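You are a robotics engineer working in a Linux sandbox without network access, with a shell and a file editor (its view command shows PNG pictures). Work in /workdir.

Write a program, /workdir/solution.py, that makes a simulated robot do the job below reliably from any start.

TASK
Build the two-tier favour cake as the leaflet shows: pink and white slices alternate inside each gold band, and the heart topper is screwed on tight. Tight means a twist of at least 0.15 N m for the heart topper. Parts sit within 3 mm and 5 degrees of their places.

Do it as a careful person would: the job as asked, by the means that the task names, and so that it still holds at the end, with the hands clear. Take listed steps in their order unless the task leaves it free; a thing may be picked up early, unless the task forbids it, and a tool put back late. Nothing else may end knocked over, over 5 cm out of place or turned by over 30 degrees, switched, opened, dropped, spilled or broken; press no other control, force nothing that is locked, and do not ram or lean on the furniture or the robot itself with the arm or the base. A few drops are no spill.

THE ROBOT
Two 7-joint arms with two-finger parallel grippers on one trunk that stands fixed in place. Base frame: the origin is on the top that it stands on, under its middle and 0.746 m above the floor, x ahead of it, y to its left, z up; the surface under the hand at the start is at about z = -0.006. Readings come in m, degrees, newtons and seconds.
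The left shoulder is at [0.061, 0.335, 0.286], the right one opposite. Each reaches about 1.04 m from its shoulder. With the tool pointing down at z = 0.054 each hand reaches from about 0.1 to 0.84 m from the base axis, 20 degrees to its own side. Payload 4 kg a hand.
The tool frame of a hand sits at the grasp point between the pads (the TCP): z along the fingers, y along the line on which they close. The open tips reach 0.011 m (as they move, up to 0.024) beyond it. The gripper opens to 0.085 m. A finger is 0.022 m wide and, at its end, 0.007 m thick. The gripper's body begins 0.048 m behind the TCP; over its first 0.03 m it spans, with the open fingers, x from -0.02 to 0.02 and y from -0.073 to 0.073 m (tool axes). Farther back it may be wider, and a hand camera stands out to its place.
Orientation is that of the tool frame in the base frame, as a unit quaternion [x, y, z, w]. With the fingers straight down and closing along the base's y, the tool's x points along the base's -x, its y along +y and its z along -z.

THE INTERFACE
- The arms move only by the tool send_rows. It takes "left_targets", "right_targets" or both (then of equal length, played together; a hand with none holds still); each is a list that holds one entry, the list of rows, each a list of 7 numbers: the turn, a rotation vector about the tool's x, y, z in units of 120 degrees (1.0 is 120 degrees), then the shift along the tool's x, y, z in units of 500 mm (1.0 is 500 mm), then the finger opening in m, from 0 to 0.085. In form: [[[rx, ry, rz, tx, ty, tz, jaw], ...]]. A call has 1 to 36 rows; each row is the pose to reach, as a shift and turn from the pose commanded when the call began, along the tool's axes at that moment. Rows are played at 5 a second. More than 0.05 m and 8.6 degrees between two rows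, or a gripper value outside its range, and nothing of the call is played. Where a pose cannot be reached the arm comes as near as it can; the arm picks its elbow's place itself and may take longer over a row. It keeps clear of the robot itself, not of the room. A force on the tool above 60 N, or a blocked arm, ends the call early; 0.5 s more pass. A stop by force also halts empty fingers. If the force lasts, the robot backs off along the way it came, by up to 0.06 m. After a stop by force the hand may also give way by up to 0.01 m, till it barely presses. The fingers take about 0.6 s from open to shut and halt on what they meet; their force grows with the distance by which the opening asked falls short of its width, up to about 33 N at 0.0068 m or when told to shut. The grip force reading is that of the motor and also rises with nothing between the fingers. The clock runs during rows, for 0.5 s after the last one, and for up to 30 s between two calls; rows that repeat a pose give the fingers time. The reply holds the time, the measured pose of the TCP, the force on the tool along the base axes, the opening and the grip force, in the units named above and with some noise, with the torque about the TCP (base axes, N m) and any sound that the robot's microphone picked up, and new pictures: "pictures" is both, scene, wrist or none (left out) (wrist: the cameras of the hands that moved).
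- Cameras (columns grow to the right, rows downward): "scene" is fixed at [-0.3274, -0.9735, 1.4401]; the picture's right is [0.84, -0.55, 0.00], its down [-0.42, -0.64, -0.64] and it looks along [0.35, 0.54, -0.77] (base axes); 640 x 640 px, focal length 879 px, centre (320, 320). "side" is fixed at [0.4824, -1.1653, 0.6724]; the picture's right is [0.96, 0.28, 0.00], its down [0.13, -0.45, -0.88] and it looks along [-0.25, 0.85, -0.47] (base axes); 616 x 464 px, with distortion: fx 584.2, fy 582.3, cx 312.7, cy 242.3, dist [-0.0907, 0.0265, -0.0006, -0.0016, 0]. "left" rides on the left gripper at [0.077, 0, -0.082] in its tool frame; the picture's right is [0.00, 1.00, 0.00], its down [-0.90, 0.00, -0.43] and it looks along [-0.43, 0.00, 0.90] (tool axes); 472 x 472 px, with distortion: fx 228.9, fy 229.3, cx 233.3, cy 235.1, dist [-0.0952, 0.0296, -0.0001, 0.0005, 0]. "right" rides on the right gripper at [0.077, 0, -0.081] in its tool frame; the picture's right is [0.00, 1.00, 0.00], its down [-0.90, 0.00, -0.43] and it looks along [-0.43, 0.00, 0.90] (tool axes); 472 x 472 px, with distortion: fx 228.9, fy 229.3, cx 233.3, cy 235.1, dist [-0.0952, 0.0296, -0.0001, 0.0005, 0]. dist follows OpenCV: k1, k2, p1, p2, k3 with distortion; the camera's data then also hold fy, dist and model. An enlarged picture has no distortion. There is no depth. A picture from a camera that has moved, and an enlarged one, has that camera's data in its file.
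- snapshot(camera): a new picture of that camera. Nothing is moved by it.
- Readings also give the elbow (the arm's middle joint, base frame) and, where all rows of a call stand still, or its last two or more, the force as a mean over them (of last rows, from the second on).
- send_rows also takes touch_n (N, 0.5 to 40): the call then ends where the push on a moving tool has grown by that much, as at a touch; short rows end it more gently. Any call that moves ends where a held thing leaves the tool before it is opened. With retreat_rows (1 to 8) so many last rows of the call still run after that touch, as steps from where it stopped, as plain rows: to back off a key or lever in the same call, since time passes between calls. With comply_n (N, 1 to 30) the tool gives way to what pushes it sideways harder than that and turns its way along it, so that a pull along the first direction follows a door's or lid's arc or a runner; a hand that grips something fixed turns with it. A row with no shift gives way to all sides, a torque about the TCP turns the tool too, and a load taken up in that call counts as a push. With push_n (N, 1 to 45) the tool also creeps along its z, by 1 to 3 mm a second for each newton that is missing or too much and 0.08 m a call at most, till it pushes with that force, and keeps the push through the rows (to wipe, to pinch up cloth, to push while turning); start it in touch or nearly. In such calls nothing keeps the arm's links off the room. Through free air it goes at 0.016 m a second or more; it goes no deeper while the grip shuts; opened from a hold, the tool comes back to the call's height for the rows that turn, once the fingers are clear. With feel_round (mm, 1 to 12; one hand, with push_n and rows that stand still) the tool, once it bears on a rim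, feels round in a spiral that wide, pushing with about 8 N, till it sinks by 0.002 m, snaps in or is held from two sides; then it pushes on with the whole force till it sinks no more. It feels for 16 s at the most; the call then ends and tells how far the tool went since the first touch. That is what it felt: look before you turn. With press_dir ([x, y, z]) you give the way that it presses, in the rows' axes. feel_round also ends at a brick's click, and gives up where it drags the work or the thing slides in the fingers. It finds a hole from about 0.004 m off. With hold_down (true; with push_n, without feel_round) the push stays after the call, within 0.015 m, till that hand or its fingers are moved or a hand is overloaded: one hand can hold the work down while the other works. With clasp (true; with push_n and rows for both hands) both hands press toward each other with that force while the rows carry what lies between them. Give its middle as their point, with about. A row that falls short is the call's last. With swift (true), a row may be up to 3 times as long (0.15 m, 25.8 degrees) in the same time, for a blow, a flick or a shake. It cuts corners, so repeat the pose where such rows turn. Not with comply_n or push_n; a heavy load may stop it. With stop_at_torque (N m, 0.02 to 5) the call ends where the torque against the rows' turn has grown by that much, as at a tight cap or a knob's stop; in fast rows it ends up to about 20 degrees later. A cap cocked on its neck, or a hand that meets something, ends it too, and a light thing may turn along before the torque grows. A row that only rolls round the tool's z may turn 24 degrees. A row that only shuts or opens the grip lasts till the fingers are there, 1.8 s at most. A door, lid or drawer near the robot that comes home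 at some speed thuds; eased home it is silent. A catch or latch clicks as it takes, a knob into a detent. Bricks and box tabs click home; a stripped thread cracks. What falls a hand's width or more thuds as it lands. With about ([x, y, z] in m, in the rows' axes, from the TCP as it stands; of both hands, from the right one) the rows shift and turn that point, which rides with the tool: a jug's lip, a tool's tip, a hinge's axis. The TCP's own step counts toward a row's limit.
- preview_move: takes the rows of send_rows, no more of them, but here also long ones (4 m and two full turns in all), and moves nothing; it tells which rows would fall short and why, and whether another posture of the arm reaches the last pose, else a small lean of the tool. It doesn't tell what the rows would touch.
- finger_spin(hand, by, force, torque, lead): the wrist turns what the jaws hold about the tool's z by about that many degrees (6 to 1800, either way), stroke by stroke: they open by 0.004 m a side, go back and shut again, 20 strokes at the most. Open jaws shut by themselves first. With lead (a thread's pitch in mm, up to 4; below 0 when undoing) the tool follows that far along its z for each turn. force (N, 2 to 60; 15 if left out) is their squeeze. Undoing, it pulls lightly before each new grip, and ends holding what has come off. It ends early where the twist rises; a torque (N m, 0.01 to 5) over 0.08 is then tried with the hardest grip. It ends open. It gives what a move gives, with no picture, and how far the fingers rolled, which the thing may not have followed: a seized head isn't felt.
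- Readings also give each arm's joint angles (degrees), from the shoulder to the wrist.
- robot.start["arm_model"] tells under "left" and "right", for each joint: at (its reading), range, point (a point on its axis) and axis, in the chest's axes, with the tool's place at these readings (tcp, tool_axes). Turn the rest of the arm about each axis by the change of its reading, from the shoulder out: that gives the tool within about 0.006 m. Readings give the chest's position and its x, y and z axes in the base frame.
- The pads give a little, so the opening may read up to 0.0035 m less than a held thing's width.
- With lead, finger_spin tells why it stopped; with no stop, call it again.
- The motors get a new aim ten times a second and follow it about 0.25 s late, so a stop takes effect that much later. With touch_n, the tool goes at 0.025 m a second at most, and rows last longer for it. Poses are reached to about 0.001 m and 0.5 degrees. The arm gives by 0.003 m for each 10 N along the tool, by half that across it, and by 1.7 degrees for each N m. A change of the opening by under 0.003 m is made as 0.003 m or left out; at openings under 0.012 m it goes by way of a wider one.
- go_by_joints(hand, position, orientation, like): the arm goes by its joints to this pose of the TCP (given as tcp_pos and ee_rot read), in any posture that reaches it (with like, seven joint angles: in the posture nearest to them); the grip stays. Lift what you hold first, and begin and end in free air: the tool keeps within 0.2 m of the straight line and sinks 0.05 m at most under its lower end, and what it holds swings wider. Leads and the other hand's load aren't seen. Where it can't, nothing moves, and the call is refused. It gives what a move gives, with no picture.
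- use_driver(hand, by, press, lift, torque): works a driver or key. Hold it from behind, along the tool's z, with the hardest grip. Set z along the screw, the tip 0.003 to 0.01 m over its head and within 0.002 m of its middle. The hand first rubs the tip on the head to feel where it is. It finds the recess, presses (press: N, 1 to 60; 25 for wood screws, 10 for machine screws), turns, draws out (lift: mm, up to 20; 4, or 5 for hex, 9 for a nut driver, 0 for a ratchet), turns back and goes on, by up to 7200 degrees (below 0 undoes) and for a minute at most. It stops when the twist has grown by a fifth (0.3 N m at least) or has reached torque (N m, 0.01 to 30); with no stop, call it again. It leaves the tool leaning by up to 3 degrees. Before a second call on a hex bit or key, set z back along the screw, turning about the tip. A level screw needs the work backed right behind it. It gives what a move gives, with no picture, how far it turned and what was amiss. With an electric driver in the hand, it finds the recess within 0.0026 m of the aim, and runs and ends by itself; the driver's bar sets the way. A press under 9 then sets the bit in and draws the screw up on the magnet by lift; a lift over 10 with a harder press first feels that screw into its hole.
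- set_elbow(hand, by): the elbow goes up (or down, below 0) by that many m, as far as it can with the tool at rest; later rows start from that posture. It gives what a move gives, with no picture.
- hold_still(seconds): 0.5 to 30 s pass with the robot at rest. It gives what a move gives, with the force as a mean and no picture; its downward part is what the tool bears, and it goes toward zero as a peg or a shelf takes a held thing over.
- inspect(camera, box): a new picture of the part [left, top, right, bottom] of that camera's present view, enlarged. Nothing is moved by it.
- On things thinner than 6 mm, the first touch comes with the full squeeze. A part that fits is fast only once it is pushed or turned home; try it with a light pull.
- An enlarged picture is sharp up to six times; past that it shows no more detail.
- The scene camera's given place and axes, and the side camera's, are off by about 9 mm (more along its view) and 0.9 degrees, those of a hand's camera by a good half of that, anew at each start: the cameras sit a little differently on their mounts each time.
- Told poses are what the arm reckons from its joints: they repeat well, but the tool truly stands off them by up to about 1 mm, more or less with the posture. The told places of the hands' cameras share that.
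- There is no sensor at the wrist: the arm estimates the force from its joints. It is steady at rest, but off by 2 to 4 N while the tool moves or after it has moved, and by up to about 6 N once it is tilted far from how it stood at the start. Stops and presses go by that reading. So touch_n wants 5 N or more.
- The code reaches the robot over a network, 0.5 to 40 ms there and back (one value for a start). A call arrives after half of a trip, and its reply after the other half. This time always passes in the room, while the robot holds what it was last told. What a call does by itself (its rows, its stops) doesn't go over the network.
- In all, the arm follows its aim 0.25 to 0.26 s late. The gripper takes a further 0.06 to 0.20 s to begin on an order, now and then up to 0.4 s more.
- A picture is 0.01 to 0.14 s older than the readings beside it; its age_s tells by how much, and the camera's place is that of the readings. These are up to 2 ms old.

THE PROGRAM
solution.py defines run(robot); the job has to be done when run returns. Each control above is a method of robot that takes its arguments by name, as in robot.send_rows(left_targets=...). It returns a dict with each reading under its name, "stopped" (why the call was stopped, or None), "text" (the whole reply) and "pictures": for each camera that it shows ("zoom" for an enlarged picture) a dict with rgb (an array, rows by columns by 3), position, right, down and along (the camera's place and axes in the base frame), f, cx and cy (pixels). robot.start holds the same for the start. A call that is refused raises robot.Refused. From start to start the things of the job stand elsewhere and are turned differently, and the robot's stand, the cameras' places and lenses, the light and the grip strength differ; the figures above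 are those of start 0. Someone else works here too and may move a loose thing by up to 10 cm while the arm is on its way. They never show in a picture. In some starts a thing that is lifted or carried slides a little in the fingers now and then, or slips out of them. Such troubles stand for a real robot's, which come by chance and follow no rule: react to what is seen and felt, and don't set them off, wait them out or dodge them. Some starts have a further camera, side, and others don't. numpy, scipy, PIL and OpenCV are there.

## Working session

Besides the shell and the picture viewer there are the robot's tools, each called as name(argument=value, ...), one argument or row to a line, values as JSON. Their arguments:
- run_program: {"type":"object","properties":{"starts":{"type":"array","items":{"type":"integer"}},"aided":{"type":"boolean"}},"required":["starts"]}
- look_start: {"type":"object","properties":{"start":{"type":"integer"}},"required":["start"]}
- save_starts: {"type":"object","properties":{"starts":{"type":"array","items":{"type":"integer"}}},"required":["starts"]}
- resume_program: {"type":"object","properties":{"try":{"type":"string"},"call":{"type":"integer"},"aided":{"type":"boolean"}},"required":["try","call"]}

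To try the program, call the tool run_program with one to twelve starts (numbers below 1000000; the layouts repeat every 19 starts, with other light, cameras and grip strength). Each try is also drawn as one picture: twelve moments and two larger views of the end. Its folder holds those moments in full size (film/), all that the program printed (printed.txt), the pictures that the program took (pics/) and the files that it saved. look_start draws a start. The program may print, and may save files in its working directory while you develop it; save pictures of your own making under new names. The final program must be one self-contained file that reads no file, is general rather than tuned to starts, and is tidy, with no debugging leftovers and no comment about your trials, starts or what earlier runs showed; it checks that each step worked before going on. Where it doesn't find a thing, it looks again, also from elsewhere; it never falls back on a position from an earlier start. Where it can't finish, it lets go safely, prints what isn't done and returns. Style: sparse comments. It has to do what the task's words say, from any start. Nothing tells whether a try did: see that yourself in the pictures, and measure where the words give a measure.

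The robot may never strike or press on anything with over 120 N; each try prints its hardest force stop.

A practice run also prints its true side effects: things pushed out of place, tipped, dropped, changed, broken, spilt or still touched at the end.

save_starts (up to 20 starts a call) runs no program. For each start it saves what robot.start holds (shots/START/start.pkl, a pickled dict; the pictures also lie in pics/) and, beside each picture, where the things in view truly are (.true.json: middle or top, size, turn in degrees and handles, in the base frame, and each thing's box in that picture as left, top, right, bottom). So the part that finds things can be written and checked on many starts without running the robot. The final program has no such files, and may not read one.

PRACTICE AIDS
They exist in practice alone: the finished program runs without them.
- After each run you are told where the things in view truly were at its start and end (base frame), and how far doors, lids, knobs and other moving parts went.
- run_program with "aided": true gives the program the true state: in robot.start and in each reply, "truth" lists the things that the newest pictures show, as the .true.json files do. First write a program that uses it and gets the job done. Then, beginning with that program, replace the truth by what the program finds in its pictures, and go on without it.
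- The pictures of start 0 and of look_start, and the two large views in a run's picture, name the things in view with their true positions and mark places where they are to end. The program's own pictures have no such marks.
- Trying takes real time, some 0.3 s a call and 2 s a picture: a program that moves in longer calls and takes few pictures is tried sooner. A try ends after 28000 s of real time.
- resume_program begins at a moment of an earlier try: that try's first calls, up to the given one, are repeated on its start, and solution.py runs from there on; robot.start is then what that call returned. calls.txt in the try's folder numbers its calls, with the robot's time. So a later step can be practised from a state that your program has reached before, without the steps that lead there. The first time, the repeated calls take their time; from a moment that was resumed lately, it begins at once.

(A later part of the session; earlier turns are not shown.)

```bash
cd /workdir/dev; cat src/b_vision.py
```

```text
# ---------------------------------------------------------------- seeing

class View:
    """A picture of a hand camera, aimed by that hand's calibration."""

    def __init__(self, picture, mount, eye, opening):
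        self.image = cv2.GaussianBlur(picture["rgb"].astype(np.float32), (0, 0), 0.8) + 12
        self.size = np.array(self.image.shape[1::-1])
        self.focal = np.array([picture["f"], picture.get("fy", picture["f"])])
        self.centre = np.array([picture["cx"], picture["cy"]]) - 0.5
        self.dist = picture.get("dist", np.zeros(5))
        self.tool = camera_pose(picture) @ inv(mount)
        self.gripper = (hand_shape(round(opening, 3), 1.3 * MM, wrist=False), self.tool)
        self.aim(mount @ eye)

    def aim(self, mount):
        self.T = self.tool @ mount
        self.eye = self.T[:3, 3]

    def project(self, points):
        q = (points - self.eye) @ self.T[:3, :3]
        x, y = q[:, :2].T / np.maximum(q[:, 2], 1e-3)
        k1, k2, p1, p2, k3 = self.dist
        r = x * x + y * y
        gain = 1 + r * (k1 + r * (k2 + r * k3))
        bent = [x * gain + 2 * p1 * x * y + p2 * (r + 2 * x * x), y * gain + p1 * (r + 2 * y * y) + 2 * p2 * x * y]
        return np.stack(bent, 1) * self.focal + self.centre

    def within(self, uv, margin=4):
        return ((uv > margin) & (uv < self.size - 1 - margin)).all(-1)

    def sample(self, uv):
        uv = np.clip(uv, -10, 5000).astype(np.float32)
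        return cv2.remap(self.image, uv[..., 0], uv[..., 1], cv2.INTER_LINEAR, borderMode=cv2.BORDER_REPLICATE)

    def solids(self, parts):
        return Solids([self.gripper] + [(p.kind.shape, p.T) for p in parts])

    def sees(self, points, solids):
        return self.within(self.project(points)) & ~solids.hide(points, self.eye)

    def colours(self, points):
        return np.log(self.sample(self.project(points)[None])[0])

    def colour(self, points):
        return np.median(self.colours(points), axis=0)

    def scale(self, point):
        return self.focal[0] / max((point - self.eye) @ self.T[:3, 2], 0.03)

    def nearest_edges(self, uv, normal, reach, falling):
        """Offset and strength of the likeliest edge along each normal; falling marks the colours that should drop."""
        steps = np.arange(-reach - 1.5, reach + 1.6, 0.5)
        line = uv[:, None] + normal[:, None] * steps[:, None]
        across = normal[:, None, ::-1] * (-1, 1)
        profile = np.mean([self.sample(line + k * across) for k in (-1.5, 0, 1.5)], axis=0)
        change = profile[:, 2:] - profile[:, :-2]
        slope, steps = np.linalg.norm(change, axis=2), steps[1:-1]
        peak = (slope[:, 1:-1] >= slope[:, :-2]) & (slope[:, 1:-1] > slope[:, 2:])
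        wrong_way = (change * falling[:, None]).sum(2) > 0.25 * slope
        strength = slope / profile[:, 1:-1].mean(2)
        merit = (np.minimum(strength, 0.12) * np.where(wrong_way, 0.3, 1) * np.exp(-(steps / reach) ** 2))[:, 1:-1] * peak
        best, row = merit.argmax(1) + 1, np.arange(len(uv))
        a, b, c = slope[row, best - 1], slope[row, best], slope[row, best + 1]
        offset = steps[best] + np.clip(0.25 * (a - c) / np.minimum(a - 2 * b + c, -1e-9), -0.3, 0.3)
        return offset, strength[row, best] * (merit.max(1) > 0) * np.where(wrong_way[row, best], 0.6, 1)


def camera_pose(picture):
    axes = np.array([picture["right"], picture["down"], picture["along"]]).T
    return pose(picture["position"], Rotation.from_matrix(axes).as_rotvec())


class Edges:
    """Where a view shows the edges of a part, searched within reach of where they should be."""

    def __init__(self, view, part, solids, reach):
        self.view, self.part = view, part
        local, tangents, sort = part.kind.shape.outline(apply(inv(part.T), view.eye))
        points = apply(part.T, local)
        seen = view.sees(points, solids)
        self.shown = seen[sort != FOOT].mean() if (sort != FOOT).any() else 0.0
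        self.local, points, self.sort = local[seen], points[seen], sort[seen]
        self.target, self.normal = np.zeros((2, 0, 2))
        self.weight, self.hit, self.merit = np.zeros((3, 0))
        if not seen.any():
            return
        uv = view.project(points)
        along = view.project(points + 1e-4 * tangents[seen] @ part.T[:3, :3].T) - uv
        self.normal = unit(along[:, ::-1] * (-1, 1) + 1e-12)
        scale = view.scale(points.mean(0))
        pixels = np.clip(reach * scale, 1.5, 40)
        lit = np.linalg.norm(apply(part.T, part.kind.height * UP) - view.tool[:3, 3]) > 50 * MM
        falling = np.c_[lit * (self.sort == TOP), {"white": 1, "pink": -1}.get(part.colour, 0) * (self.sort == STRIPE),
                        np.zeros(len(uv))]
        offset, strength = view.nearest_edges(uv, self.normal, pixels, falling)
        self.target = uv + offset[:, None] * self.normal
        noise = 0.4 + 0.1 * MM * scale
        self.weight = (np.clip(strength / 0.06, 0, 1) ** 2 / (1 + (3 * offset / pixels) ** 2) ** 2
                       * np.where(self.sort == FOOT, 1 if part.in_hand else 0.3, 1) / noise ** 2)
        self.merit = np.clip(strength / 0.05, 0, 1) / (1 + (offset / (0.7 + 0.15 * MM * scale)) ** 2)
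        self.hit = (abs(offset) < 0.6 + 0.25 * MM * scale) & (strength > 0.025)

    def equations(self, T):
        """World points, how each edge's pixel moves with its point, and the pixel errors."""
        points = apply(T, self.local)
        uv = self.view.project(points)
        rate = [((self.view.project(points + 1e-5 * axis) - uv) * self.normal).sum(1) / 1e-5 for axis in np.eye(3)]
        return points, np.stack(rate, 1), ((self.target - uv) * self.normal).sum(1)


def motion_rows(points, rate, frame):
    """How the pixel errors change with a small shift and turn in that frame."""
    return np.c_[rate @ frame[:3, :3], np.cross(points - frame[:3, 3], rate) @ frame[:3, :3]]


def fit(views, parts, others, spread, reaches, frame=None, anchor=None):
    """Moves the parts together onto their edges; returns the share of edges met and the share in view.

    spread is how far they may shift (mm) and turn (degrees) along the axes of frame."""
    frame = shift(*parts[0].T[:3, 3]) if frame is None else frame
    spread = np.maximum(np.array(spread) * np.repeat([MM, DEG], 3), 1e-7)
    before = [p.T for p in parts] if anchor is None else [anchor]
    away = inv(frame) @ parts[0].T @ inv(before[0]) @ frame
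    x = np.r_[away[:3, 3], rotvec(away)]
    for reach in reaches:
        found = []
        for view in views:
            solids = view.solids(others + parts)
            found += [Edges(view, p, solids, reach * MM) for p in parts]
        H, g = np.diag(spread ** -2.0), -x / spread ** 2
        for edges in found:
            points, rate, error = edges.equations(edges.part.T)
            J = motion_rows(points, rate, frame @ shift(*x[:3]))
            H += J.T @ (J * edges.weight[:, None])
            g += J.T @ (edges.weight * error)
        x += np.linalg.solve(H, g)
        for p, T in zip(parts, before):
            p.T = frame @ pose(x[:3], x[3:]) @ inv(frame) @ T
    hits = np.concatenate([e.hit[e.sort != FOOT] for e in found])
    return hits.sum() / max(len(hits), 15), np.mean([e.shown for e in found])


def standing(kind, shift_mm, rise_mm, turn=6):
    return shift_mm, shift_mm, rise_mm, 0, 0, turn if kind.period else 0


def table_colour(view, table):
    x, y = np.meshgrid(np.arange(0.08, 0.5, 0.012), np.arange(-0.5, 0.5, 0.012))
    points = at_height(np.c_[x.ravel(), y.ravel()], table)
    points = points[view.sees(points, view.solids([]))]
    colours = view.colours(points)
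    tint = colours - colours.mean(1, keepdims=True)
    grey = colours[np.linalg.norm(tint - np.median(tint, axis=0), axis=1) < 0.06]
    return np.percentile(grey, 35, axis=0) if len(grey) else np.median(colours, axis=0)


def colour_name(c):
    """Names a colour given in log units against the table's."""
    red, blue = c[0] - c[1], c[2] - c[1]
    if red > 0.55 and blue < 0.35 * red:
        return "red"
    if blue < -0.33 and red > 0.1:
        return "gold"
    if red > 0.28 and blue > 0.1 * red:
        return "pink"
    return "white" if c.mean() > 0.12 else "grey"


def colour_of(view, part, table_shade):
    """The part's colour if it is one that its kind comes in, else None."""
    kind = part.kind

    def name(points):
        points = apply(part.T, points)
        points = points[view.sees(points, view.solids([]))]
        return colour_name(view.colour(points) - table_shade) if len(points) else None

    if kind in SLICES:
        top = kind.shape.edges[kind.shape.edges[:, 12] == TOP]
        face = view.colour(apply(part.T, top[:, :3] - 2.5 * MM * top[:, 9:12])) - table_shade
        rose = view.colour(apply(part.T, at_height(circle(4 * MM, 8), kind.height + 12 * MM))) - table_shade
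        if (face - rose).mean() < 0.2 or face[0] < 0:
            return None
        return "white" if rose[0] - rose[1] > face[0] - face[1] + 0.1 else "pink"
    if kind in PILLARS:
        wanted = "white" if kind is LONG_PILLAR else "pink"
        return wanted if name(at_height(circle(8.5 * MM, 16), kind.height)) == wanted else None
    if kind in BANDS:
        return "gold" if name(at_height(circle(kind.radius, 40), kind.height)) == "gold" else None
    if kind is TOPPER:
        return "red" if name(np.array([(x, 0, 42 * MM) for x in (-9 * MM, -5 * MM, 5 * MM, 9 * MM)])) == "red" else None
    return "white" if name(at_height(circle(0.7 * kind.radius, 24), kind.height)) == "white" else None


CELL = 1.5 * MM


def guesses(view, kind, table, table_shade):
    """Poses at which the view suggests an upright part of that kind."""
    ahead = view.eye[:2] + 0.25 * view.eye[2] * unit(view.T[:2, 2] + 1e-9)
    span, pad = int(min(1.15 * view.eye[2], 0.42) / CELL), 70
    grid = np.stack(np.mgrid[-span:span, -span:span], -1) * CELL + ahead

    def level(height):
        """The view laid flat at that height, as red, green and blue against the table's, and where it holds."""
        uv = view.project(at_height(grid.reshape(-1, 2), table + height)).reshape(grid.shape)
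        flat = cv2.GaussianBlur(np.log(view.sample(uv)), (0, 0), 0.6) - table_shade.astype(np.float32)
        return *flat.transpose(2, 0, 1), view.within(uv).astype(np.float32)

    def gold(height):
        red, green, blue, valid = level(height)
        return np.pad(np.clip((green - blue) / 0.4, 0, 1) * np.clip(red / 0.3 + 1, 0, 1) * valid, pad)

    def correlate(image, offsets, weights=1.0):
        total = np.zeros(grid.shape[:2], np.float32)
        for (i, j), w in zip(np.round(offsets / CELL).astype(int) + pad, np.broadcast_to(weights, len(offsets))):
            total += np.float32(w) * image[i:i + 2 * span, j:j + 2 * span]
        return total / len(offsets)

    angles = np.arange(0, kind.period, 7.5 * DEG) if kind in SLICES else np.zeros(1)
    if kind in BANDS:
        rim = gold(kind.height)
        scores = [correlate(rim, circle(kind.radius, 60)) - 0.5 * correlate(rim, circle(kind.radius - 15 * MM, 30))]
    elif kind is TOPPER:
        red, green, blue, valid = level(39 * MM)
        heart = np.pad(np.clip((red - np.maximum(green, blue) - 0.3) / 0.5, 0, 1) * (red > -0.8) * valid, pad)
        scores = [0.6 * correlate(heart, circle(2 * MM, 6)) + 0.6 * correlate(gold(14 * MM), circle(9 * MM, 12)) - 0.1]
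    else:
        red, _, _, valid = level(kind.height)
        gradient = np.stack(np.gradient(red))
        gradient *= valid / np.maximum(np.hypot(*gradient), 0.04)
        gx, gy = np.pad(gradient[0], pad), np.pad(gradient[1], pad)
        e = kind.shape.edges
        e = e[(e[:, 12] == TOP) & (abs(e[:, 2] - kind.height) < 5 * MM)]
        e = e[::max(1, len(e) // 30)]
        scores = [correlate(gx, e[:, :2] @ turn, -(e[:, 9:11] @ turn)[:, 0])
                  + correlate(gy, e[:, :2] @ turn, -(e[:, 9:11] @ turn)[:, 1])
                  for turn in (spin(a)[:2, :2].T for a in angles)]
    scores = np.array(scores)
    best = scores.max(0) * (grid[..., 0] > -0.02) * (grid[..., 0] < 0.66)
    peaks = np.argwhere((best == ndimage.maximum_filter(best, 15)) & (best > (0.3 if kind.radius > 0.05 else 0.55)))
    peaks = sorted(peaks, key=lambda ij: -best[tuple(ij)])[:16 if kind in SLICES + PILLARS else 3]
    return [shift(*grid[i, j], table) @ spin(angles[scores[:, i, j].argmax()] + extra)
            for i, j in peaks for extra in np.arange(8 if kind is TOPPER else 1) * np.pi / 8]


def overlap(a, b):
    """Whether two parts on the table would fill the same space."""
    if a.kind in BANDS and b.kind in BANDS:
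        return a.kind is b.kind
    small, large = sorted((a, b), key=lambda p: p.kind.radius)
    if large.kind in BANDS and apart(a.T, b.T) + small.kind.radius < large.kind.radius - 8 * MM:
        return False
    return apart(a.T, b.T) < large.kind.radius + 0.3 * small.kind.radius


def detect(view, table, kinds=KINDS, known=(), rise=0.7, least=0.75):
    """The upright parts that the view shows on the table, beside the known ones."""
    table_shade = table_colour(view, table)
    known, found = list(known), []
    for kind in kinds:
        for T in guesses(view, kind, table, table_shade):
            part = Part(kind, T)
            part.colour = "gold" if kind in BANDS else colour_of(view, part, table_shade)
            if not part.colour or any(overlap(part, p) for p in known):
                continue
            part.match, shown = fit([view], [part], known, standing(kind, 4, rise, 15), (5, 4, 3, 2.5, 2, 1.5))
            part.colour = colour_of(view, part, table_shade)
            if part.colour and part.match > least and shown > 0.55 and abs(part.T[2, 3] - table) < 3 * rise * MM + 2 * MM:
                found.append(part)
    kept = []
    for part in sorted(found, key=lambda p: -p.match - 2 * p.kind.radius):
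        if not any(overlap(part, p) for p in kept):
            kept.append(part)
    return kept


def agreed_parts(views, table):
    """What several views show alike, once the camera's unknown offset across the tool is taken out."""
    seen = [(v.tool[:2, :2], p) for v in views for p in detect(v, table, rise=6, least=0.55)]
    if not seen:
        return [], np.zeros(3)
    turns, xy = np.array([t for t, _ in seen]), np.array([p.T[:2, 3] for _, p in seen])
    alike = np.array([[str(p) == str(q) for _, q in seen] for _, p in seen])

    def closeness(offset):
        moved = xy + turns @ offset
        return alike * np.exp(-((moved - moved[:, None]) ** 2).sum(2) / (9 * MM) ** 2)

    offset = max(np.mgrid[-24:25, -24:25].reshape(2, -1).T * MM, key=lambda o: closeness(o).sum())
    near, parts = closeness(offset), []
    for i in np.argsort(-near.sum(1)):
        part = seen[i][1]
        part.T[:2, 3] = near[i] @ (xy + turns @ offset) / near[i].sum()
        if near[i].sum() > 1.3 and not any(overlap(part, p) for p in parts):
            parts.append(part)
    return parts, np.r_[offset, 0]


def calibrate(views, mount, table):
    """The camera's true seat on its hand, the table's height and the parts on it, adjusted together."""
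    parts, offset = agreed_parts(views, table)
    first_part, first_view = 7, 7 + 3 * len(parts)
    spread = np.r_[[6 * MM] * 3, [0.6 * DEG] * 3, 10 * MM, np.tile([20 * MM, 20 * MM, 20 * DEG], len(parts)),
                   np.tile([0.35 * MM] * 3 + [0.05 * DEG] * 3, len(views))]
    x = np.r_[offset @ mount[:3, :3], 0, 0, 0, table, np.zeros(len(spread) - 7)]
    mean = np.r_[np.zeros(6), x[6:]]
    before, tools = [shift(*p.T[:2, 3]) @ spin(heading(p.T)) for p in parts], [v.tool for v in views]
    for reach in (10, 10, 8, 8, 6, 5, 4, 3, 2.5, 2, 2, 1.5, 1.5, 1.5):
        for part, T, (dx, dy, turn) in zip(parts, before, x[first_part:first_view].reshape(-1, 3)):
            part.T = shift(dx, dy, x[6]) @ T @ spin(turn)
        H, g, hits = np.diag(spread ** -2.0), (mean - x) / spread ** 2, []
        for i, (view, slack) in enumerate(zip(views, x[first_view:].reshape(-1, 6))):
            view.tool = tools[i] @ pose(slack[:3], slack[3:])
            view.aim(mount @ pose(x[:3], x[3:6]))
            solids = view.solids(parts)
            for j, part in enumerate(parts):
                edges = Edges(view, part, solids, reach * MM)
                points, rate, error = edges.equations(part.T)
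                J, k, n = np.zeros((len(points), len(x))), first_part + 3 * j, first_view + 6 * i
                J[:, :6] = -motion_rows(points, rate, view.T)
                J[:, [k, k + 1, 6, k + 2]] = motion_rows(points, rate, shift(*part.T[:3, 3]))[:, [0, 1, 2, 5]]
                J[:, n:n + 6] = -motion_rows(points, rate, view.tool)
                H += J.T @ (J * edges.weight[:, None])
                g += J.T @ (edges.weight * error)
                hits += list(edges.hit[edges.sort == TOP])
        x += np.linalg.solve(H, g)
    return pose(x[:3], x[3:6]), x[6], parts, sum(hits) / max(len(hits), 500)


SLIDES = [pose((x * MM, 0, z * MM), (0, pitch * DEG, roll * DEG))
          for (x, z), pitch, roll in product(((0, 0), (4, 0), (-4, 0), (0, 4), (0, -4)), (0, -6, 6), (0, -7, 7))]


def fit_held(view, part, others):
    """The part as it sits in the hand; it counts as having slid only if that explains the view clearly better."""
    def merit(p):
        merits = Edges(view, p, view.solids(others + [p]), 1 * MM).merit
        return merits.sum() / max(len(merits), 15)

    still = replace(part, in_hand=True)
    still.match, _ = fit([view], [still], others, (0.4, 0.4, 0.3, 0.1, 0.15, 0.4), (2.5, 2, 1.5, 1, 1), view.tool)
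    slides = SLIDES if part.kind in SLICES else SLIDES[::3]
    trials = [replace(still, T=view.tool @ slide @ inv(view.tool) @ part.T) for slide in slides]
    for trial in trials:
        fit([view], [trial], others, (1, 0.3, 1, 0.2, 1.5, 3), (6, 5, 4, 3), view.tool)
        trial.match, _ = fit([view], [trial], others, (1, 0.3, 1, 0.2, 1, 3), (3, 2.5, 2, 1.5, 1, 1), view.tool, part.T)
    return max(trials + [still], key=lambda p: merit(p) + 0.06 * (p is still))
```

```bash
cd /workdir/dev; cat src/c_arm.py src/d_plan.py
```

```text
# ---------------------------------------------------------------- arms

OPEN = 85 * MM
WRIST = (0, 0, -0.31)
UPPER_ARM = 0.421
REST_JOINTS = [-55, 12, -10, 95, 0, 73, 45]
TIGHTEST_FOLD = 0.26  # from wrist to shoulder


class Trouble(Exception):
    """A step that did not work."""


def tool_pose(point, facing, tilt=0.0):
    """Fingers down and the camera side toward facing; a tilt leans the wrist away from that side."""
    return shift(*point) @ spin(facing - np.pi) @ pose(rot=(0, np.pi + tilt, 0))


def raised(T, by):
    return shift(z=by) @ T


def between(A, B, step, turn=8 * DEG):
    """Poses on the straight way from A to B, without A."""
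    D = inv(A) @ B
    count = int(max(np.linalg.norm(D[:3, 3]) / step, np.linalg.norm(rotvec(D)) / turn)) + 1
    return [A @ pose(D[:3, 3] * k / count, rotvec(D) * k / count) for k in range(1, count + 1)]


class Arm:
    def __init__(self, robot, name):
        self.robot, self.name, self.side = robot, name, 1 if name == "left" else -1
        start, model = robot.start, robot.start["arm_model"][name]
        self.shoulder = np.add(model["point"][1], start["chest position"])
        self.note(start)
        self.aim = self.T
        self.lens = start["pictures"][name]
        tool = pose(self.T[:3, 3], Rotation.from_matrix(np.transpose(model["tool_axes"])).as_rotvec())
        self.mount = inv(tool) @ camera_pose(self.lens)
        self.eye, self.table, self.opening = np.eye(4), -6 * MM, OPEN
        self.rest = tool_pose((0.33, 0.6 * self.side, 0.3), 0)

    def note(self, reply):
        self.reply = reply
        self.T = pose(self.reading("tcp_pos"), Rotation.from_quat(self.reading("ee_rot")).as_rotvec())
        self.width = float(self.reading("grip_width"))

    def reading(self, name):
        return np.array(self.reply[f"{self.name}_{name}"])

    def polar(self, T):
        """Distance and bearing of a tool pose from the shoulder, and the wrist's twist there."""
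        x, y = T[:2, 3] - self.shoulder[:2]
        bearing = np.arctan2(y, x)
        near = -self.side * self.reading("joint angles")[6] * DEG if T is self.aim else 0.0
        return np.array([np.hypot(x, y), bearing, near + wrap(heading(T) - bearing - near)])

    def route(self, A, B, height):
        """Up from A, round the shoulder at that height without winding the wrist past its end, and down to B."""
        a, b = self.polar(A), self.polar(B)
        upright = [shift(z=-T[2, 3]) @ spin(-heading(T)) @ shift(*-T[:2, 3]) @ T for T in (A, B)]
        tilt = rotvec(inv(upright[0]) @ upright[1])
        z0, z1 = max(A[2, 3], height), max(B[2, 3], height)
        count = 2 + int(np.abs(b - a) @ (12, 6, 1.6))
        path = []
        for k in np.linspace(0, 1, count):
            radius, bearing, twist = a + k * (b - a)
            x, y = self.shoulder[:2] + radius * np.array([np.cos(bearing), np.sin(bearing)])
            T = shift(x, y, z0 + k * (z1 - z0)) @ spin(bearing + twist) @ upright[0] @ pose(rot=k * tilt)
            x, y, z = apply(T, WRIST) - self.shoulder
            cramped = TIGHTEST_FOLD ** 2 - x * x - y * y
            path.append(raised(T, max(np.sqrt(cramped) - z, 0) if cramped > 0 else 0))
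        return path + [B]

    def rows(self, start, path):
        rows, last = [], np.zeros(3)
        for D in (inv(start) @ T for T in path):
            turn = rotvec(D)
            last = min(turn, turn - 2 * np.pi * unit(turn + 1e-12), key=lambda t: np.linalg.norm(t - last))
            rows.append([float(v) for v in (*last / (120 * DEG), *D[:3, 3] / 0.5, self.opening)])
        return {f"{self.name}_targets": [rows]}

    def reaches(self, path):
        return "fall short" not in self.robot.preview_move(**self.rows(self.aim, path))["text"]

    def strain(self, T):
        """How awkward a tool pose is for this arm; 10 or more if it is out of the question."""
        wrist = apply(T, WRIST) - self.shoulder
        x, y, z = apply(T, ((0.097, 0, -0.082), (-0.055, 0, -0.082), (0, 0.076, -0.05), (0, -0.076, -0.05))).T
        excess = [(abs(self.polar(T)[2]) / DEG - 120) / 17,
                  (TIGHTEST_FOLD + 0.01 - np.linalg.norm(wrist)) / 0.008,
                  (np.linalg.norm(wrist) - 0.6) / 0.035,
                  (0.39 - np.linalg.norm(wrist - UPPER_ARM * UP)) / 0.04,  # an upright upper arm may flip over
                  (-self.side * T[1, 3] - 0.02) / 0.12,
                  ((x - 0.35 * z - np.maximum(abs(y) - 0.3, 0)).max() - 0.46) / 0.035,  # the leaflet stands ahead
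                  (0.12 - T[0, 3]) / 0.05]
        return (np.maximum(excess, 0) ** 2).sum()

    def swivel(self):
        """How far the elbow stands out of the upright plane through shoulder and wrist."""
        across = unit(np.cross(UP, apply(self.T, WRIST) - self.shoulder))
        return abs((self.reading("elbow") - self.shoulder) @ across)

    def flipped(self):
        return abs(self.reading("joint angles")[0] + self.side * self.polar(self.T)[1] / DEG) > 100

    def lift_elbow(self):
        with suppress(self.robot.Refused):
            self.note(self.robot.set_elbow(hand=self.name, by=0.3))
            self.aim = self.T

    def unwind(self):
        """Goes to rest in the plain posture."""
        with suppress(self.robot.Refused):
            self.note(self.robot.go_by_joints(hand=self.name, position=self.rest[:3, 3].tolist(), like=REST_JOINTS,
                                              orientation=Rotation.from_matrix(self.rest[:3, :3]).as_quat().tolist()))
            self.aim = self.T

    def play(self, path, step=0.04, turn=8 * DEG, rest=1, **options):
        """Follows the path; returns why it was stopped on the way, if it was."""
        poses = [T for A, B in zip([self.aim] + path, path) for T in between(A, B, step, turn)] + path[-1:] * rest
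        while poses:
            far = [i for i, T in enumerate(poses) if np.linalg.norm(rotvec(inv(self.aim) @ T)) > 160 * DEG]
            count = min(far + [36, len(poses)])
            self.note(self.robot.send_rows(**self.rows(self.aim, poses[:count]), **options))
            if self.reply["stopped"]:
                self.aim = self.T
                return self.reply["stopped"]
            self.aim, poses = poses[count - 1], poses[count:]
        # The joints stick a little, so one reading is only partly trusted to show a lasting offset.
        error = inv(self.aim) @ self.T
        self.aim = self.aim @ pose(0.4 * error[:3, 3], 0.4 * rotvec(error))
        return None

    def move(self, *path, **options):
        stop = self.play(list(path), **options)
        if stop or np.linalg.norm(self.T[:3, 3] - path[-1][:3, 3]) > 6 * MM:
            self.aim = self.T
            raise Trouble(f"the {self.name} hand did not get there ({stop or 'out of reach'})")

    def ease(self, goal, step, force):
        """Goes there gently, and on after a touch as long as that gains way; tells how much is left."""
        left = np.inf
        for _ in range(5):
            if not self.play([goal], step=step, touch_n=force):
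                return 0.0
            left, before = np.linalg.norm(self.T[:3, 3] - goal[:3, 3]), left
            if left < 2 * MM or left > before - 1 * MM:
                break
        return left

    def set_jaws(self, opening):
        self.opening = float(np.clip(opening, 0, OPEN))
        self.note(self.robot.send_rows(**self.rows(self.aim, [self.aim] * 2)))

    def view(self):
        return View(self.robot.snapshot(camera=self.name)["pictures"][self.name], self.mount, self.eye, self.width)

    def zoom(self, *parts, margin=8 * MM):
        """An enlarged view that holds these parts."""
        wide = View(self.lens, self.mount, self.eye, self.width)
        wide.tool = self.T
        wide.aim(self.mount @ self.eye)
        points = np.vstack([apply(p.T, p.kind.shape.cloud) for p in parts])
        uv = np.clip(wide.project(points), 0, wide.size)
        half = min(max(np.ptp(uv, axis=0).max() / 2 + margin * wide.scale(points.mean(0)), 40), wide.size.min() / 2)
        middle = np.clip((uv.min(0) + uv.max(0)) / 2, half, wide.size - half)
        reply = self.robot.inspect(camera=self.name, box=[int(v) for v in (*middle - half, *middle + half)])
        return View(reply["pictures"]["zoom"], self.mount, self.eye, self.width)


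# ---------------------------------------------------------------- grips

@dataclass
class Handle:
    """Where a kind of part is taken: the spot between the pads, and how low the pads may go."""
    spot: tuple
    floor: float
    width: float
    tilts: tuple
    facings: tuple = (0,)


ANY_TILT = (0, -10, 10, -18, 18, -27, 27, -36, 36)
ROSE_FACINGS = tuple(range(0, 360, 20))
HANDLES = {
    LARGE_SLICE: Handle((0, 0, 52 * MM), 45 * MM, 18.6 * MM, ANY_TILT, ROSE_FACINGS),
    SMALL_SLICE: Handle((0, 0, 42 * MM), 35 * MM, 16 * MM, ANY_TILT, ROSE_FACINGS),
    LONG_PILLAR: Handle((0, 0, 58 * MM), 45 * MM, 22 * MM, ANY_TILT),
    SHORT_PILLAR: Handle((0, 0, 27 * MM), 15 * MM, 22 * MM, ANY_TILT),
    PLATE: Handle((0, 0, 18 * MM), 10.5 * MM, 22 * MM, ANY_TILT[:5]),
    LARGE_BAND: Handle((0, LARGE_BAND.radius, 14 * MM), 7.5 * MM, 2 * MM, ANY_TILT[:5], (0, 180)),
    SMALL_BAND: Handle((0, SMALL_BAND.radius, 12 * MM), 5 * MM, 2 * MM, ANY_TILT, (0, 180)),
    TOPPER: Handle((0, 0, 38 * MM), 26 * MM, 4 * MM, ANY_TILT, (0, 180)),
}
ROOM_TO_TAKE = 11 * MM
ROOM_TO_LEAVE = 5 * MM


@dataclass(eq=False)
class Grip:
    G: np.ndarray  # the tool in the part's frame
    tilt: float
    cost: float


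@cache
def grips(kind):
    handle, found = HANDLES[kind], []
    for facing, tilt in product(np.radians(handle.facings), np.radians(handle.tilts)):
        depth = (handle.spot[2] - handle.floor - 11 * MM * abs(np.sin(tilt))) / np.cos(tilt)
        G = tool_pose(handle.spot, facing, tilt) @ shift(z=depth - tip_reach(handle.width))
        cost = (tilt / (25 * DEG)) ** 2
        if kind in SLICES:
            G = shift(x=3 * MM * np.cos(facing) ** 2) @ G
            cost += 2.5 * np.sin(facing) ** 2 + 0.5 * (np.cos(facing) < 0)
        found.append(Grip(G, tilt, cost))
    return found


def cloud_of(parts):
    return np.vstack([np.zeros((0, 3))] + [apply(p.T, p.kind.shape.cloud) for p in parts])


def clearance(solids, T, cloud):
    """The gap between solids, held at pose T, and a cloud of points."""
    near = cloud[np.linalg.norm(cloud[:, :2] - T[:2, 3], axis=1) < 0.2]
    return solids.distance(apply(inv(T), near)).min() if len(near) else 1.0


@cache
def hand_solids(opening):
    return Solids([(hand_shape(opening), np.eye(4))])


def turned_copies(kind, T):
    return [T] if kind.period else [T @ spin(a) for a in np.arange(24) * 15 * DEG]


@dataclass
class Plan:
    cost: float
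    arm: Arm
    grip: Grip
    part: Part
    start: np.ndarray
    goal: np.ndarray
```

```bash
cd /workdir/dev; cat src/e_job.py
```

```text
# ---------------------------------------------------------------- the job

LOOKOUTS = (((0.30, 0.38, 0.25), -90, 0), ((0.40, 0.22, 0.24), -165, 10), ((0.32, 0.06, 0.24), -135, -5),
            ((0.24, 0.08, 0.26), 0, -5), ((0.28, 0.32, 0.26), 10, 0), ((0.33, 0.18, 0.26), 80, 15))
STOCK = {(BOARD, "white"): 1, (LONG_PILLAR, "white"): 1, (LARGE_BAND, "gold"): 1, (LARGE_SLICE, "pink"): 4,
         (LARGE_SLICE, "white"): 4, (PLATE, "white"): 1, (SHORT_PILLAR, "pink"): 1, (SMALL_BAND, "gold"): 1,
         (SMALL_SLICE, "pink"): 3, (SMALL_SLICE, "white"): 3, (TOPPER, "red"): 1}
STEPS = (LONG_PILLAR, LARGE_BAND, LARGE_SLICE, PLATE, SHORT_PILLAR, SMALL_BAND, SMALL_SLICE, TOPPER)
SEAT_HEIGHT = dict(zip(STEPS, np.array([17, 13, 17, 83, 106, 88, 91, 142]) * MM))
ON_THE_ROD = (*PILLARS, PLATE, TOPPER)
HOVER = 70 * MM
PATIENCE = 25


class Job:
    def __init__(self, robot):
        self.robot = robot
        self.arms = Arm(robot, "left"), Arm(robot, "right")
        self.loose, self.cake, self.tried = [], [], Counter()
        self.held, self.H, self.came_from = None, np.eye(4), []

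    # ---- what is where

    def others(self, *parts):
        return [p for p in self.loose + self.cake if p not in parts]

    def built(self, kind):
        return [p for p in self.cake if p.kind is kind]

    def lacking(self, kind, colour):
        return STOCK[kind, colour] - sum(p.kind is kind and p.colour == colour for p in self.others())

    def adopt(self, parts):
        for part in sorted(parts, key=lambda p: -p.match):
            if self.lacking(part.kind, part.colour) and not any(overlap(part, p) for p in self.others()):
                (self.cake if part.kind is BOARD else self.loose).append(part)

    def refresh(self, view):
        """Forgets the loose parts that are no longer where they were, and looks for all that is lacking."""
        for part in list(self.loose):
            if apart(part.T, view.T) < 0.25:
                match, shown = fit([view], [replace(part)], self.others(part), standing(part.kind, 2, 0.5), (3, 2, 1.5))
                if shown > 0.7 and match < 0.45:
                    self.loose.remove(part)
        kinds = {kind for kind, colour in STOCK if self.lacking(kind, colour)}
        self.adopt(detect(view, self.arm.table, [k for k in KINDS if k in kinds], self.others(), least=0.7))

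    def look_from(self, lookout, higher=0.0):
        (x, y, z), facing, tilt = lookout
        self.arm.opening = OPEN
        self.travel(tool_pose((x, self.arm.side * y, z + higher), self.arm.side * facing * DEG, tilt * DEG))
        return self.arm.view()

    def survey(self):
        for arm in self.arms:
            self.use(arm)
            views = [self.look_from(lookout) for lookout in LOOKOUTS]
            arm.eye, table, parts, agreement = calibrate(views, arm.mount, arm.table)
            if agreement < 0.6:
                raise Trouble(f"the {arm.name} camera could not be calibrated")
            self.set_level(table - arm.table)
            arm.table = table
            self.adopt(parts)
            for view in views:
                self.refresh(view)

    def search(self, higher=0.0):
        """Looks round till every part is accounted for."""
        for arm, lookout in product(sorted(self.arms, key=lambda a: a is not self.arm), LOOKOUTS):
            if any(self.lacking(*sort) for sort in STOCK):
                self.use(arm)
                self.refresh(self.look_from(lookout, higher))

    def set_level(self, by):
        for part in self.others():
            part.T = raised(part.T, by)

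    def measure(self, part, reach=3):
        """Finds a standing part exactly, in an enlarged view."""
        view = self.arm.zoom(part)
        match, _ = fit([view], [part], self.others(part), standing(part.kind, reach, 0.8), (reach, reach, 2, 1.5, 1, 1))
        if match < 0.5:
            if part in self.loose:
                self.loose.remove(part)
            raise Trouble(f"the {part} is not where it was")

    def measure_held(self):
        """Finds how the part sits in the hand now; it may have slid or turned."""
        part = self.held
        if not self.holding():
            raise Trouble(f"the {part} has slipped out")
        part.T = self.arm.T @ self.H
        view = self.arm.zoom(part, margin=12 * MM)
        best = fit_held(view, replace(part, T=view.tool @ self.H), self.cake if part.kind in BANDS else [])
        if best.match < 0.55:
            raise Trouble(f"the {part} sits badly in the hand")
        part.T, self.H = best.T, inv(view.tool) @ best.T

    def measure_cake(self, kinds=()):
        """Finds the board exactly, and then the built parts of these kinds."""
        board, held = self.cake[0], [self.held] if self.held else []
        view, best = self.arm.zoom(board), replace(board, match=0.0)
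        for offset in np.vstack([(0, 0), circle(7 * MM, 6), circle(14 * MM, 12)]):
            trial = replace(board, T=shift(*board.T[:2, 3] + offset, self.arm.table))
            others = [replace(p, T=shift(*offset) @ p.T) for p in self.cake[1:]] + self.loose + held
            trial.match, _ = fit([view], [trial], others, standing(BOARD, 3, 0.1), (4, 4, 3, 2, 1.5, 1, 1))
            if trial.match > best.match + 0.1:
                best = trial
            if best.match > 0.7:
                break
        if best.match < 0.5:
            raise Trouble("the board is not where it was")
        moved = best.T @ inv(board.T)
        for part in self.cake:
            part.T = moved @ part.T
        for part in (p for p in self.cake if p.kind in kinds):
            fit([view], [part], self.others(part) + held, standing(part.kind, 0.7, 0.1, 1.5), (1.5, 1.5, 1, 1))

    def holding(self):
        return self.held is not None and self.arm.width > 0.4 * HANDLES[self.held.kind].width

    def seat(self, kind, turn):
        """Where a part belongs on the cake, turned that way about the rod."""
        upper = kind in (SMALL_BAND, SMALL_SLICE)
        guides = self.built(PLATE if upper else BOARD)
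        if kind in SLICES:
            guides += self.built(SMALL_BAND if upper else LARGE_BAND)
        x, y = np.mean([p.T[:2, 3] for p in guides], axis=0)
        T = shift(x, y, self.cake[0].T[2, 3] + SEAT_HEIGHT[kind]) @ spin(turn)
        return T @ shift(x=kind.rose_at + 0.4 * MM) if kind in SLICES else T

    def free_seats(self, kind, colour):
        if kind not in SLICES:
            return [self.seat(kind, a) for a in np.arange(24) * 15 * DEG]
        count = 2 * STOCK[kind, colour]
        seats = [self.seat(kind, k * 2 * np.pi / count) for k in range(colour == "white", count, 2)]
        return [T for T in seats if all(apart(T, p.T) > 15 * MM for p in self.built(kind))]

    def free_spots(self, part):
        """Poses on the table at which a part may wait for a better grip, the handiest first."""
        others, solids = self.others(part), Solids([(part.kind.shape, np.eye(4))])
        cloud, spots = cloud_of(others), []
        for x, y in product(np.arange(0.2, 0.41, 0.02), np.arange(-0.4, 0.41, 0.02)):
            spot = replace(part, T=shift(x, y, self.arm.table))
            if x + part.kind.radius < 0.44 and not any(overlap(spot, p) for p in others):
                gap = min(clearance(solids, spot.T @ spin(a), cloud) for a in np.arange(8) * 45 * DEG)
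                spots += [(apart(spot.T, part.T) - 10 * min(gap, 25 * MM), spot.T)] * bool(gap > 6 * MM)
        spots = [T @ spin(a) for _, T in sorted(spots, key=lambda s: s[0])[:24:3] for a in np.arange(12) * 30 * DEG]
        if part.kind in SLICES:
            seats = self.free_seats(part.kind, part.colour)
            spots.sort(key=lambda T: round(self.effort(replace(part, T=T), seats, 1.8), 1))
        return spots

    # ---- moving

    def switch(self, arm):
        self.set_level(arm.table - self.arm.table)
        self.arm = arm

    def park(self, arm):
        if apart(arm.aim, arm.rest) > 0.02:
            self.switch(arm)
            self.travel(arm.rest)

    def use(self, arm):
        self.park(self.arms[arm is self.arms[0]])
        self.switch(arm)
        if arm.flipped():
            arm.play(arm.route(arm.aim, arm.rest, arm.rest[2, 3]))
            arm.unwind()
        elif arm.swivel() > 0.1:
            arm.lift_elbow()

    def travel(self, goal):
        """Goes there over the top of everything, and no higher."""
        arm, load = self.arm, [(self.held.kind.shape, self.H)] if self.held else []
        placed = [(hand_shape(round(w, 3)), np.eye(4)) for w in (arm.width, max(arm.width, arm.opening))] + load
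        body = np.vstack([apply(T, shape.cloud) for shape, T in placed])
        hang = -min((body @ T[2, :3]).min() for T in (arm.aim, goal))
        solids, cloud = Solids(placed), cloud_of(self.others())
        for height in arm.table + hang + np.arange(80 if self.cake else 180, 185, 12) * MM:
            path = arm.route(arm.aim, goal, height)
            tall = cloud[cloud[:, 2] > height - hang - 15 * MM]
            if all(clearance(solids, T, tall) > 14 * MM for A, B in zip(path, path[1:-1])
                   for T in [A] + between(A, B, 0.015)):
                break
        arm.move(*path, step=0.03 if load else 0.045, rest=2)

    def options(self, part, goals, limit=10):
        """The ways to take a part to one of the goals that leave the fingers room, easiest first."""
        kind, plans = part.kind, []
        cloud, width = cloud_of(self.others(part)), HANDLES[kind].width
        starts = turned_copies(kind, part.T)
        lift = HOVER if kind in SLICES else ROD_TOP + 15 * MM - SEAT_HEIGHT[kind]
        to_screw = kind is TOPPER and goals[0][2, 3] > ROD_TOP / 2
        for arm, grip in product(self.arms, grips(kind)):
            cost = grip.cost + 0.2 * (arm is not self.arm) + 0.4 * self.tried[arm, grip]
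            if cost < limit and not (to_screw and grip.tilt):
                takes = [(arm.strain(T @ grip.G), T) for T in starts]
                leaves = [(max(arm.strain(raised(T @ grip.G, z)) for z in (0, lift)), T) for T in goals]
                plans += [Plan(cost + a + b, arm, grip, part, start, goal)
                          for (a, start), (b, goal) in product(takes, leaves) if cost + a + b < limit]
        gaps = {}

        def gap(T, grip, room):
            if (id(T), grip) not in gaps:
                gaps[id(T), grip] = clearance(hand_solids(width + room), T @ grip.G, cloud)
            return gaps[id(T), grip]

        return (p for p in sorted(plans, key=lambda p: p.cost)
                if gap(p.start, p.grip, ROOM_TO_TAKE) > 2 * MM and gap(p.goal, p.grip, ROOM_TO_LEAVE) > 1.5 * MM)

    def effort(self, part, goals, limit=10):
        return next((plan.cost for plan in self.options(part, goals, limit)), 12)

    def plan(self, part, goals):
        """The easiest of these ways that the arm confirms it can reach."""
        beyond = set()
        for plan in self.options(part, goals):
            arm, take, leave = plan.arm, plan.start @ plan.grip.G, plan.goal @ plan.grip.G
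            ends = [(arm, plan.grip, id(T)) for T in (plan.start, plan.goal)]
            if len(beyond) > 20:
                break
            if beyond.isdisjoint(ends):
                if arm is not self.arm or not beyond:
                    self.use(arm)
                there = arm.route(arm.aim, take, take[2, 3] + HOVER)
                if arm.reaches(there + arm.route(take, leave, 0.2)):
                    part.T = shift(*part.T[:3, 3] - plan.start[:3, 3]) @ plan.start
                    return plan
                beyond.add(ends[arm.reaches(there)])
        return None

    def errands(self, parts):
        """Parts with their seats, in the order to try; slices are paired off, the most awkward pair first."""
        kind, pairs = parts[0].kind, []
        for colour in {p.colour for p in parts} if kind in SLICES else ():
            alike, seats = [p for p in parts if p.colour == colour], self.free_seats(kind, colour)
            costs = np.array([[self.effort(part, [seat]) for seat in seats] for part in alike])
            pairs += [(costs[i, j], alike[i], [seats[j]]) for i, j in zip(*linear_sum_assignment(costs ** 2))]
        return ([pair[1:] for pair in sorted(pairs, key=lambda pair: -pair[0])]
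                + [(part, self.free_seats(kind, part.colour)) for part in parts])

    def pick(self, part, grip):
        arm, handle = self.arm, HANDLES[part.kind]
        self.tried[arm, grip] += 1
        arm.opening = handle.width + ROOM_TO_TAKE
        self.travel(raised(part.T @ grip.G, HOVER))
        self.refresh(arm.view())
        if part not in self.others():
            raise Trouble(f"the {part} has been moved")
        self.measure(part, 4)
        top = part.kind.shape.cloud[:, 2].max()
        arm.move(raised(part.T @ grip.G, top - handle.floor + 4 * MM), step=0.02, rest=2)
        self.measure(part)
        arm.move(raised(part.T @ grip.G, top - handle.floor), part.T @ grip.G, step=4 * MM, touch_n=8)
        arm.set_jaws(0)
        if abs(arm.width - handle.width) > 3.5 * MM:
            raise Trouble(f"the fingers missed the {part}")
        self.came_from = [part.T] if part in self.loose else []
        (self.loose if part in self.loose else self.cake).remove(part)
        self.held, self.H = part, inv(arm.T) @ part.T
        arm.move(raised(arm.aim, 30 * MM), step=8 * MM, rest=2)
        self.measure_held()

    def carrying(self, T):
        """The tool pose that puts the held part at T."""
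        return T @ inv(self.H)

    def let_go(self, rise=60 * MM):
        arm, self.held = self.arm, None
        arm.set_jaws(arm.width + ROOM_TO_LEAVE)
        arm.move(raised(arm.aim, 20 * MM), step=8 * MM, rest=0)
        arm.opening = min(arm.width + 20 * MM, OPEN)
        arm.move(raised(arm.aim, rise - 20 * MM), step=0.02, rest=2)

    def set_down(self, T):
        """Lowers the held part the last millimetres, till it stands."""
        if self.arm.ease(self.carrying(raised(T, -0.6 * MM)), 1 * MM, 6) > 3 * MM or not self.holding():
            raise Trouble(f"the {self.held} does not go down")

    def over_rod(self, turn):
        """Brings the held part's hole just over the rod's tip; returns that pose of the part."""
        arm, kind = self.arm, self.held.kind
        lift = ROD_TOP - SEAT_HEIGHT[kind]
        over = raised(self.seat(kind, turn), lift + 15 * MM)
        lens = (self.carrying(over) @ arm.mount)[:2, 3] - over[:2, 3]
        back = min(np.linalg.norm(lens) - 35 * MM, 42 * MM)
        back += 60 * MM * (back < kind.radius + 18 * MM)
        self.travel(shift(*-back * unit(lens)) @ self.carrying(over))
        self.measure_held()
        self.measure_cake()
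        over = raised(self.seat(kind, turn), lift)
        arm.move(self.carrying(raised(over, 12 * MM)), step=0.02)
        self.measure_held()
        arm.move(self.carrying(raised(over, 3 * MM)), step=4 * MM)
        return over

    def thread(self, turn):
        arm, kind = self.arm, self.held.kind
        over = self.over_rod(turn)
        for x, y in np.vstack([(0, 0), circle(1.4 * MM, 6), circle(2.8 * MM, 12)]):
            arm.move(self.carrying(shift(x, y, 3 * MM) @ over), step=2 * MM)
            if not arm.play([self.carrying(shift(x, y, -8 * MM) @ over)], step=1 * MM, touch_n=6):
                break
            arm.move(raised(arm.aim, 5 * MM), step=2 * MM, rest=0)
        else:
            raise Trouble(f"the {self.held} does not go onto the rod")
        home = shift(x, y) @ self.seat(kind, turn)
        arm.ease(self.carrying(raised(home, 3 * MM)), 4 * MM, 8)
        self.set_down(home)

    def lay_band(self, turn):
        kind = self.held.kind
        self.travel(self.carrying(raised(self.seat(kind, turn), 25 * MM)))
        self.measure_held()
        self.measure_cake([PLATE])
        self.check_room(raised(self.seat(kind, turn), 2 * MM))
        self.arm.move(self.carrying(raised(self.seat(kind, turn), 7 * MM)), step=6 * MM)
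        self.set_down(self.seat(kind, turn))

    def set_slice(self, turn):
        """Lowers a slice wide of its neighbours, slides it in over the band and sets it down."""
        arm, kind = self.arm, self.held.kind
        wide = shift(x=6 * MM)
        self.travel(self.carrying(raised(self.seat(kind, turn) @ wide, kind.height + 12 * MM)))
        self.measure_held()
        self.measure_cake([PLATE, SMALL_BAND] if kind is SMALL_SLICE else [LARGE_BAND])
        seat = self.seat(kind, turn)
        self.check_room(seat)
        arm.move(self.carrying(raised(seat @ wide, kind.height + 5 * MM)), step=4 * MM)
        way = raised(seat @ wide, 19 * MM), raised(seat, 19 * MM), raised(seat, 3 * MM)
        arm.move(*map(self.carrying, way), step=3 * MM, touch_n=7, rest=0)
        self.set_down(seat)

    def check_room(self, T):
        hand = hand_solids(round(self.arm.width + ROOM_TO_LEAVE, 3))
        if clearance(hand, self.carrying(T), cloud_of(self.others())) < 0:
            raise Trouble(f"the fingers have no room to set the {self.held} down")

    def mount(self, turn):
        """Puts the held part on the cake."""
        part, kind = self.held, self.held.kind
        method = self.thread if kind in ON_THE_ROD else self.lay_band if kind in BANDS else self.set_slice
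        for tries_left in (2, 1, 0):
            try:
                method(turn)
                break
            except Trouble:
                if not (tries_left and self.holding()):
                    raise
                self.arm.move(raised(self.arm.aim, 30 * MM), step=6 * MM)
        part.T = self.seat(kind, turn)
        self.cake.append(part)
        self.let_go()
        self.measure(part)

    def put_down(self, spots):
        """Sets the held part on the table."""
        arm, part, cloud = self.arm, self.held, cloud_of(self.others())
        hand = hand_solids(round(arm.width + ROOM_TO_LEAVE, 3))
        for _, spot in sorted(enumerate(spots), key=lambda s: arm.strain(self.carrying(s[1])) + 0.02 * s[0])[:30]:
            tool = self.carrying(spot)
            if clearance(hand, tool, cloud) > 2 * MM and arm.reaches(arm.route(arm.aim, tool, 0.2)):
                break
        else:
            raise Trouble(f"there is no place to put the {part} down")
        self.travel(raised(tool, HOVER))
        with suppress(Trouble):
            self.measure_held()
        arm.play([self.carrying(raised(spot, 8 * MM))], step=5 * MM, touch_n=7)
        arm.play([self.carrying(raised(spot, -1 * MM))], step=1 * MM, touch_n=6)
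        part.T = spot
        self.loose.append(part)
        self.let_go()

    def add(self, kind):
        parts = [p for p in self.loose if p.kind is kind]
        if not parts:
            raise Trouble(f"no {kind.name} is in sight")
        for part, seats in self.errands(parts):
            if plan := self.plan(part, seats):
                self.pick(part, plan.grip)
                (self.screw_on if kind is TOPPER else self.mount)(heading(plan.goal))
                self.tried.clear()
                return
        plan = self.plan(parts[0], self.free_spots(parts[0])[:30])
        if not plan:
            raise Trouble(f"the {parts[0]} cannot be reached")
        self.pick(plan.part, plan.grip)
        self.put_down([plan.goal])
        raise Trouble(f"the {plan.part} needs another grip")

    def recover(self):
        """Frees the hand without harm."""
        arm = self.arm
        if not self.holding():
            self.held = None
            arm.set_jaws(max(arm.opening, arm.width + ROOM_TO_LEAVE))
        arm.play([raised(arm.aim, np.clip(0.2 - arm.aim[2, 3], 5 * MM, 40 * MM))], step=6 * MM)
        if self.held:
            self.put_down(self.free_spots(self.held) + self.came_from)

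    def build(self):
        self.survey()
        self.finish()

    def finish(self):
        troubles, troubled = 0, False
        for kind in STEPS[:-1]:
            while len(self.built(kind)) < sum(n for (k, _), n in STOCK.items() if k is kind):
                try:
                    if troubled:
                        self.recover()
                        self.search()
                    troubled = False
                    self.add(kind)
                except Trouble as trouble:
                    troubles, troubled = troubles + 1, True
                    if troubles > 6:
                        raise


def run(robot):
    Job(robot).build()
```

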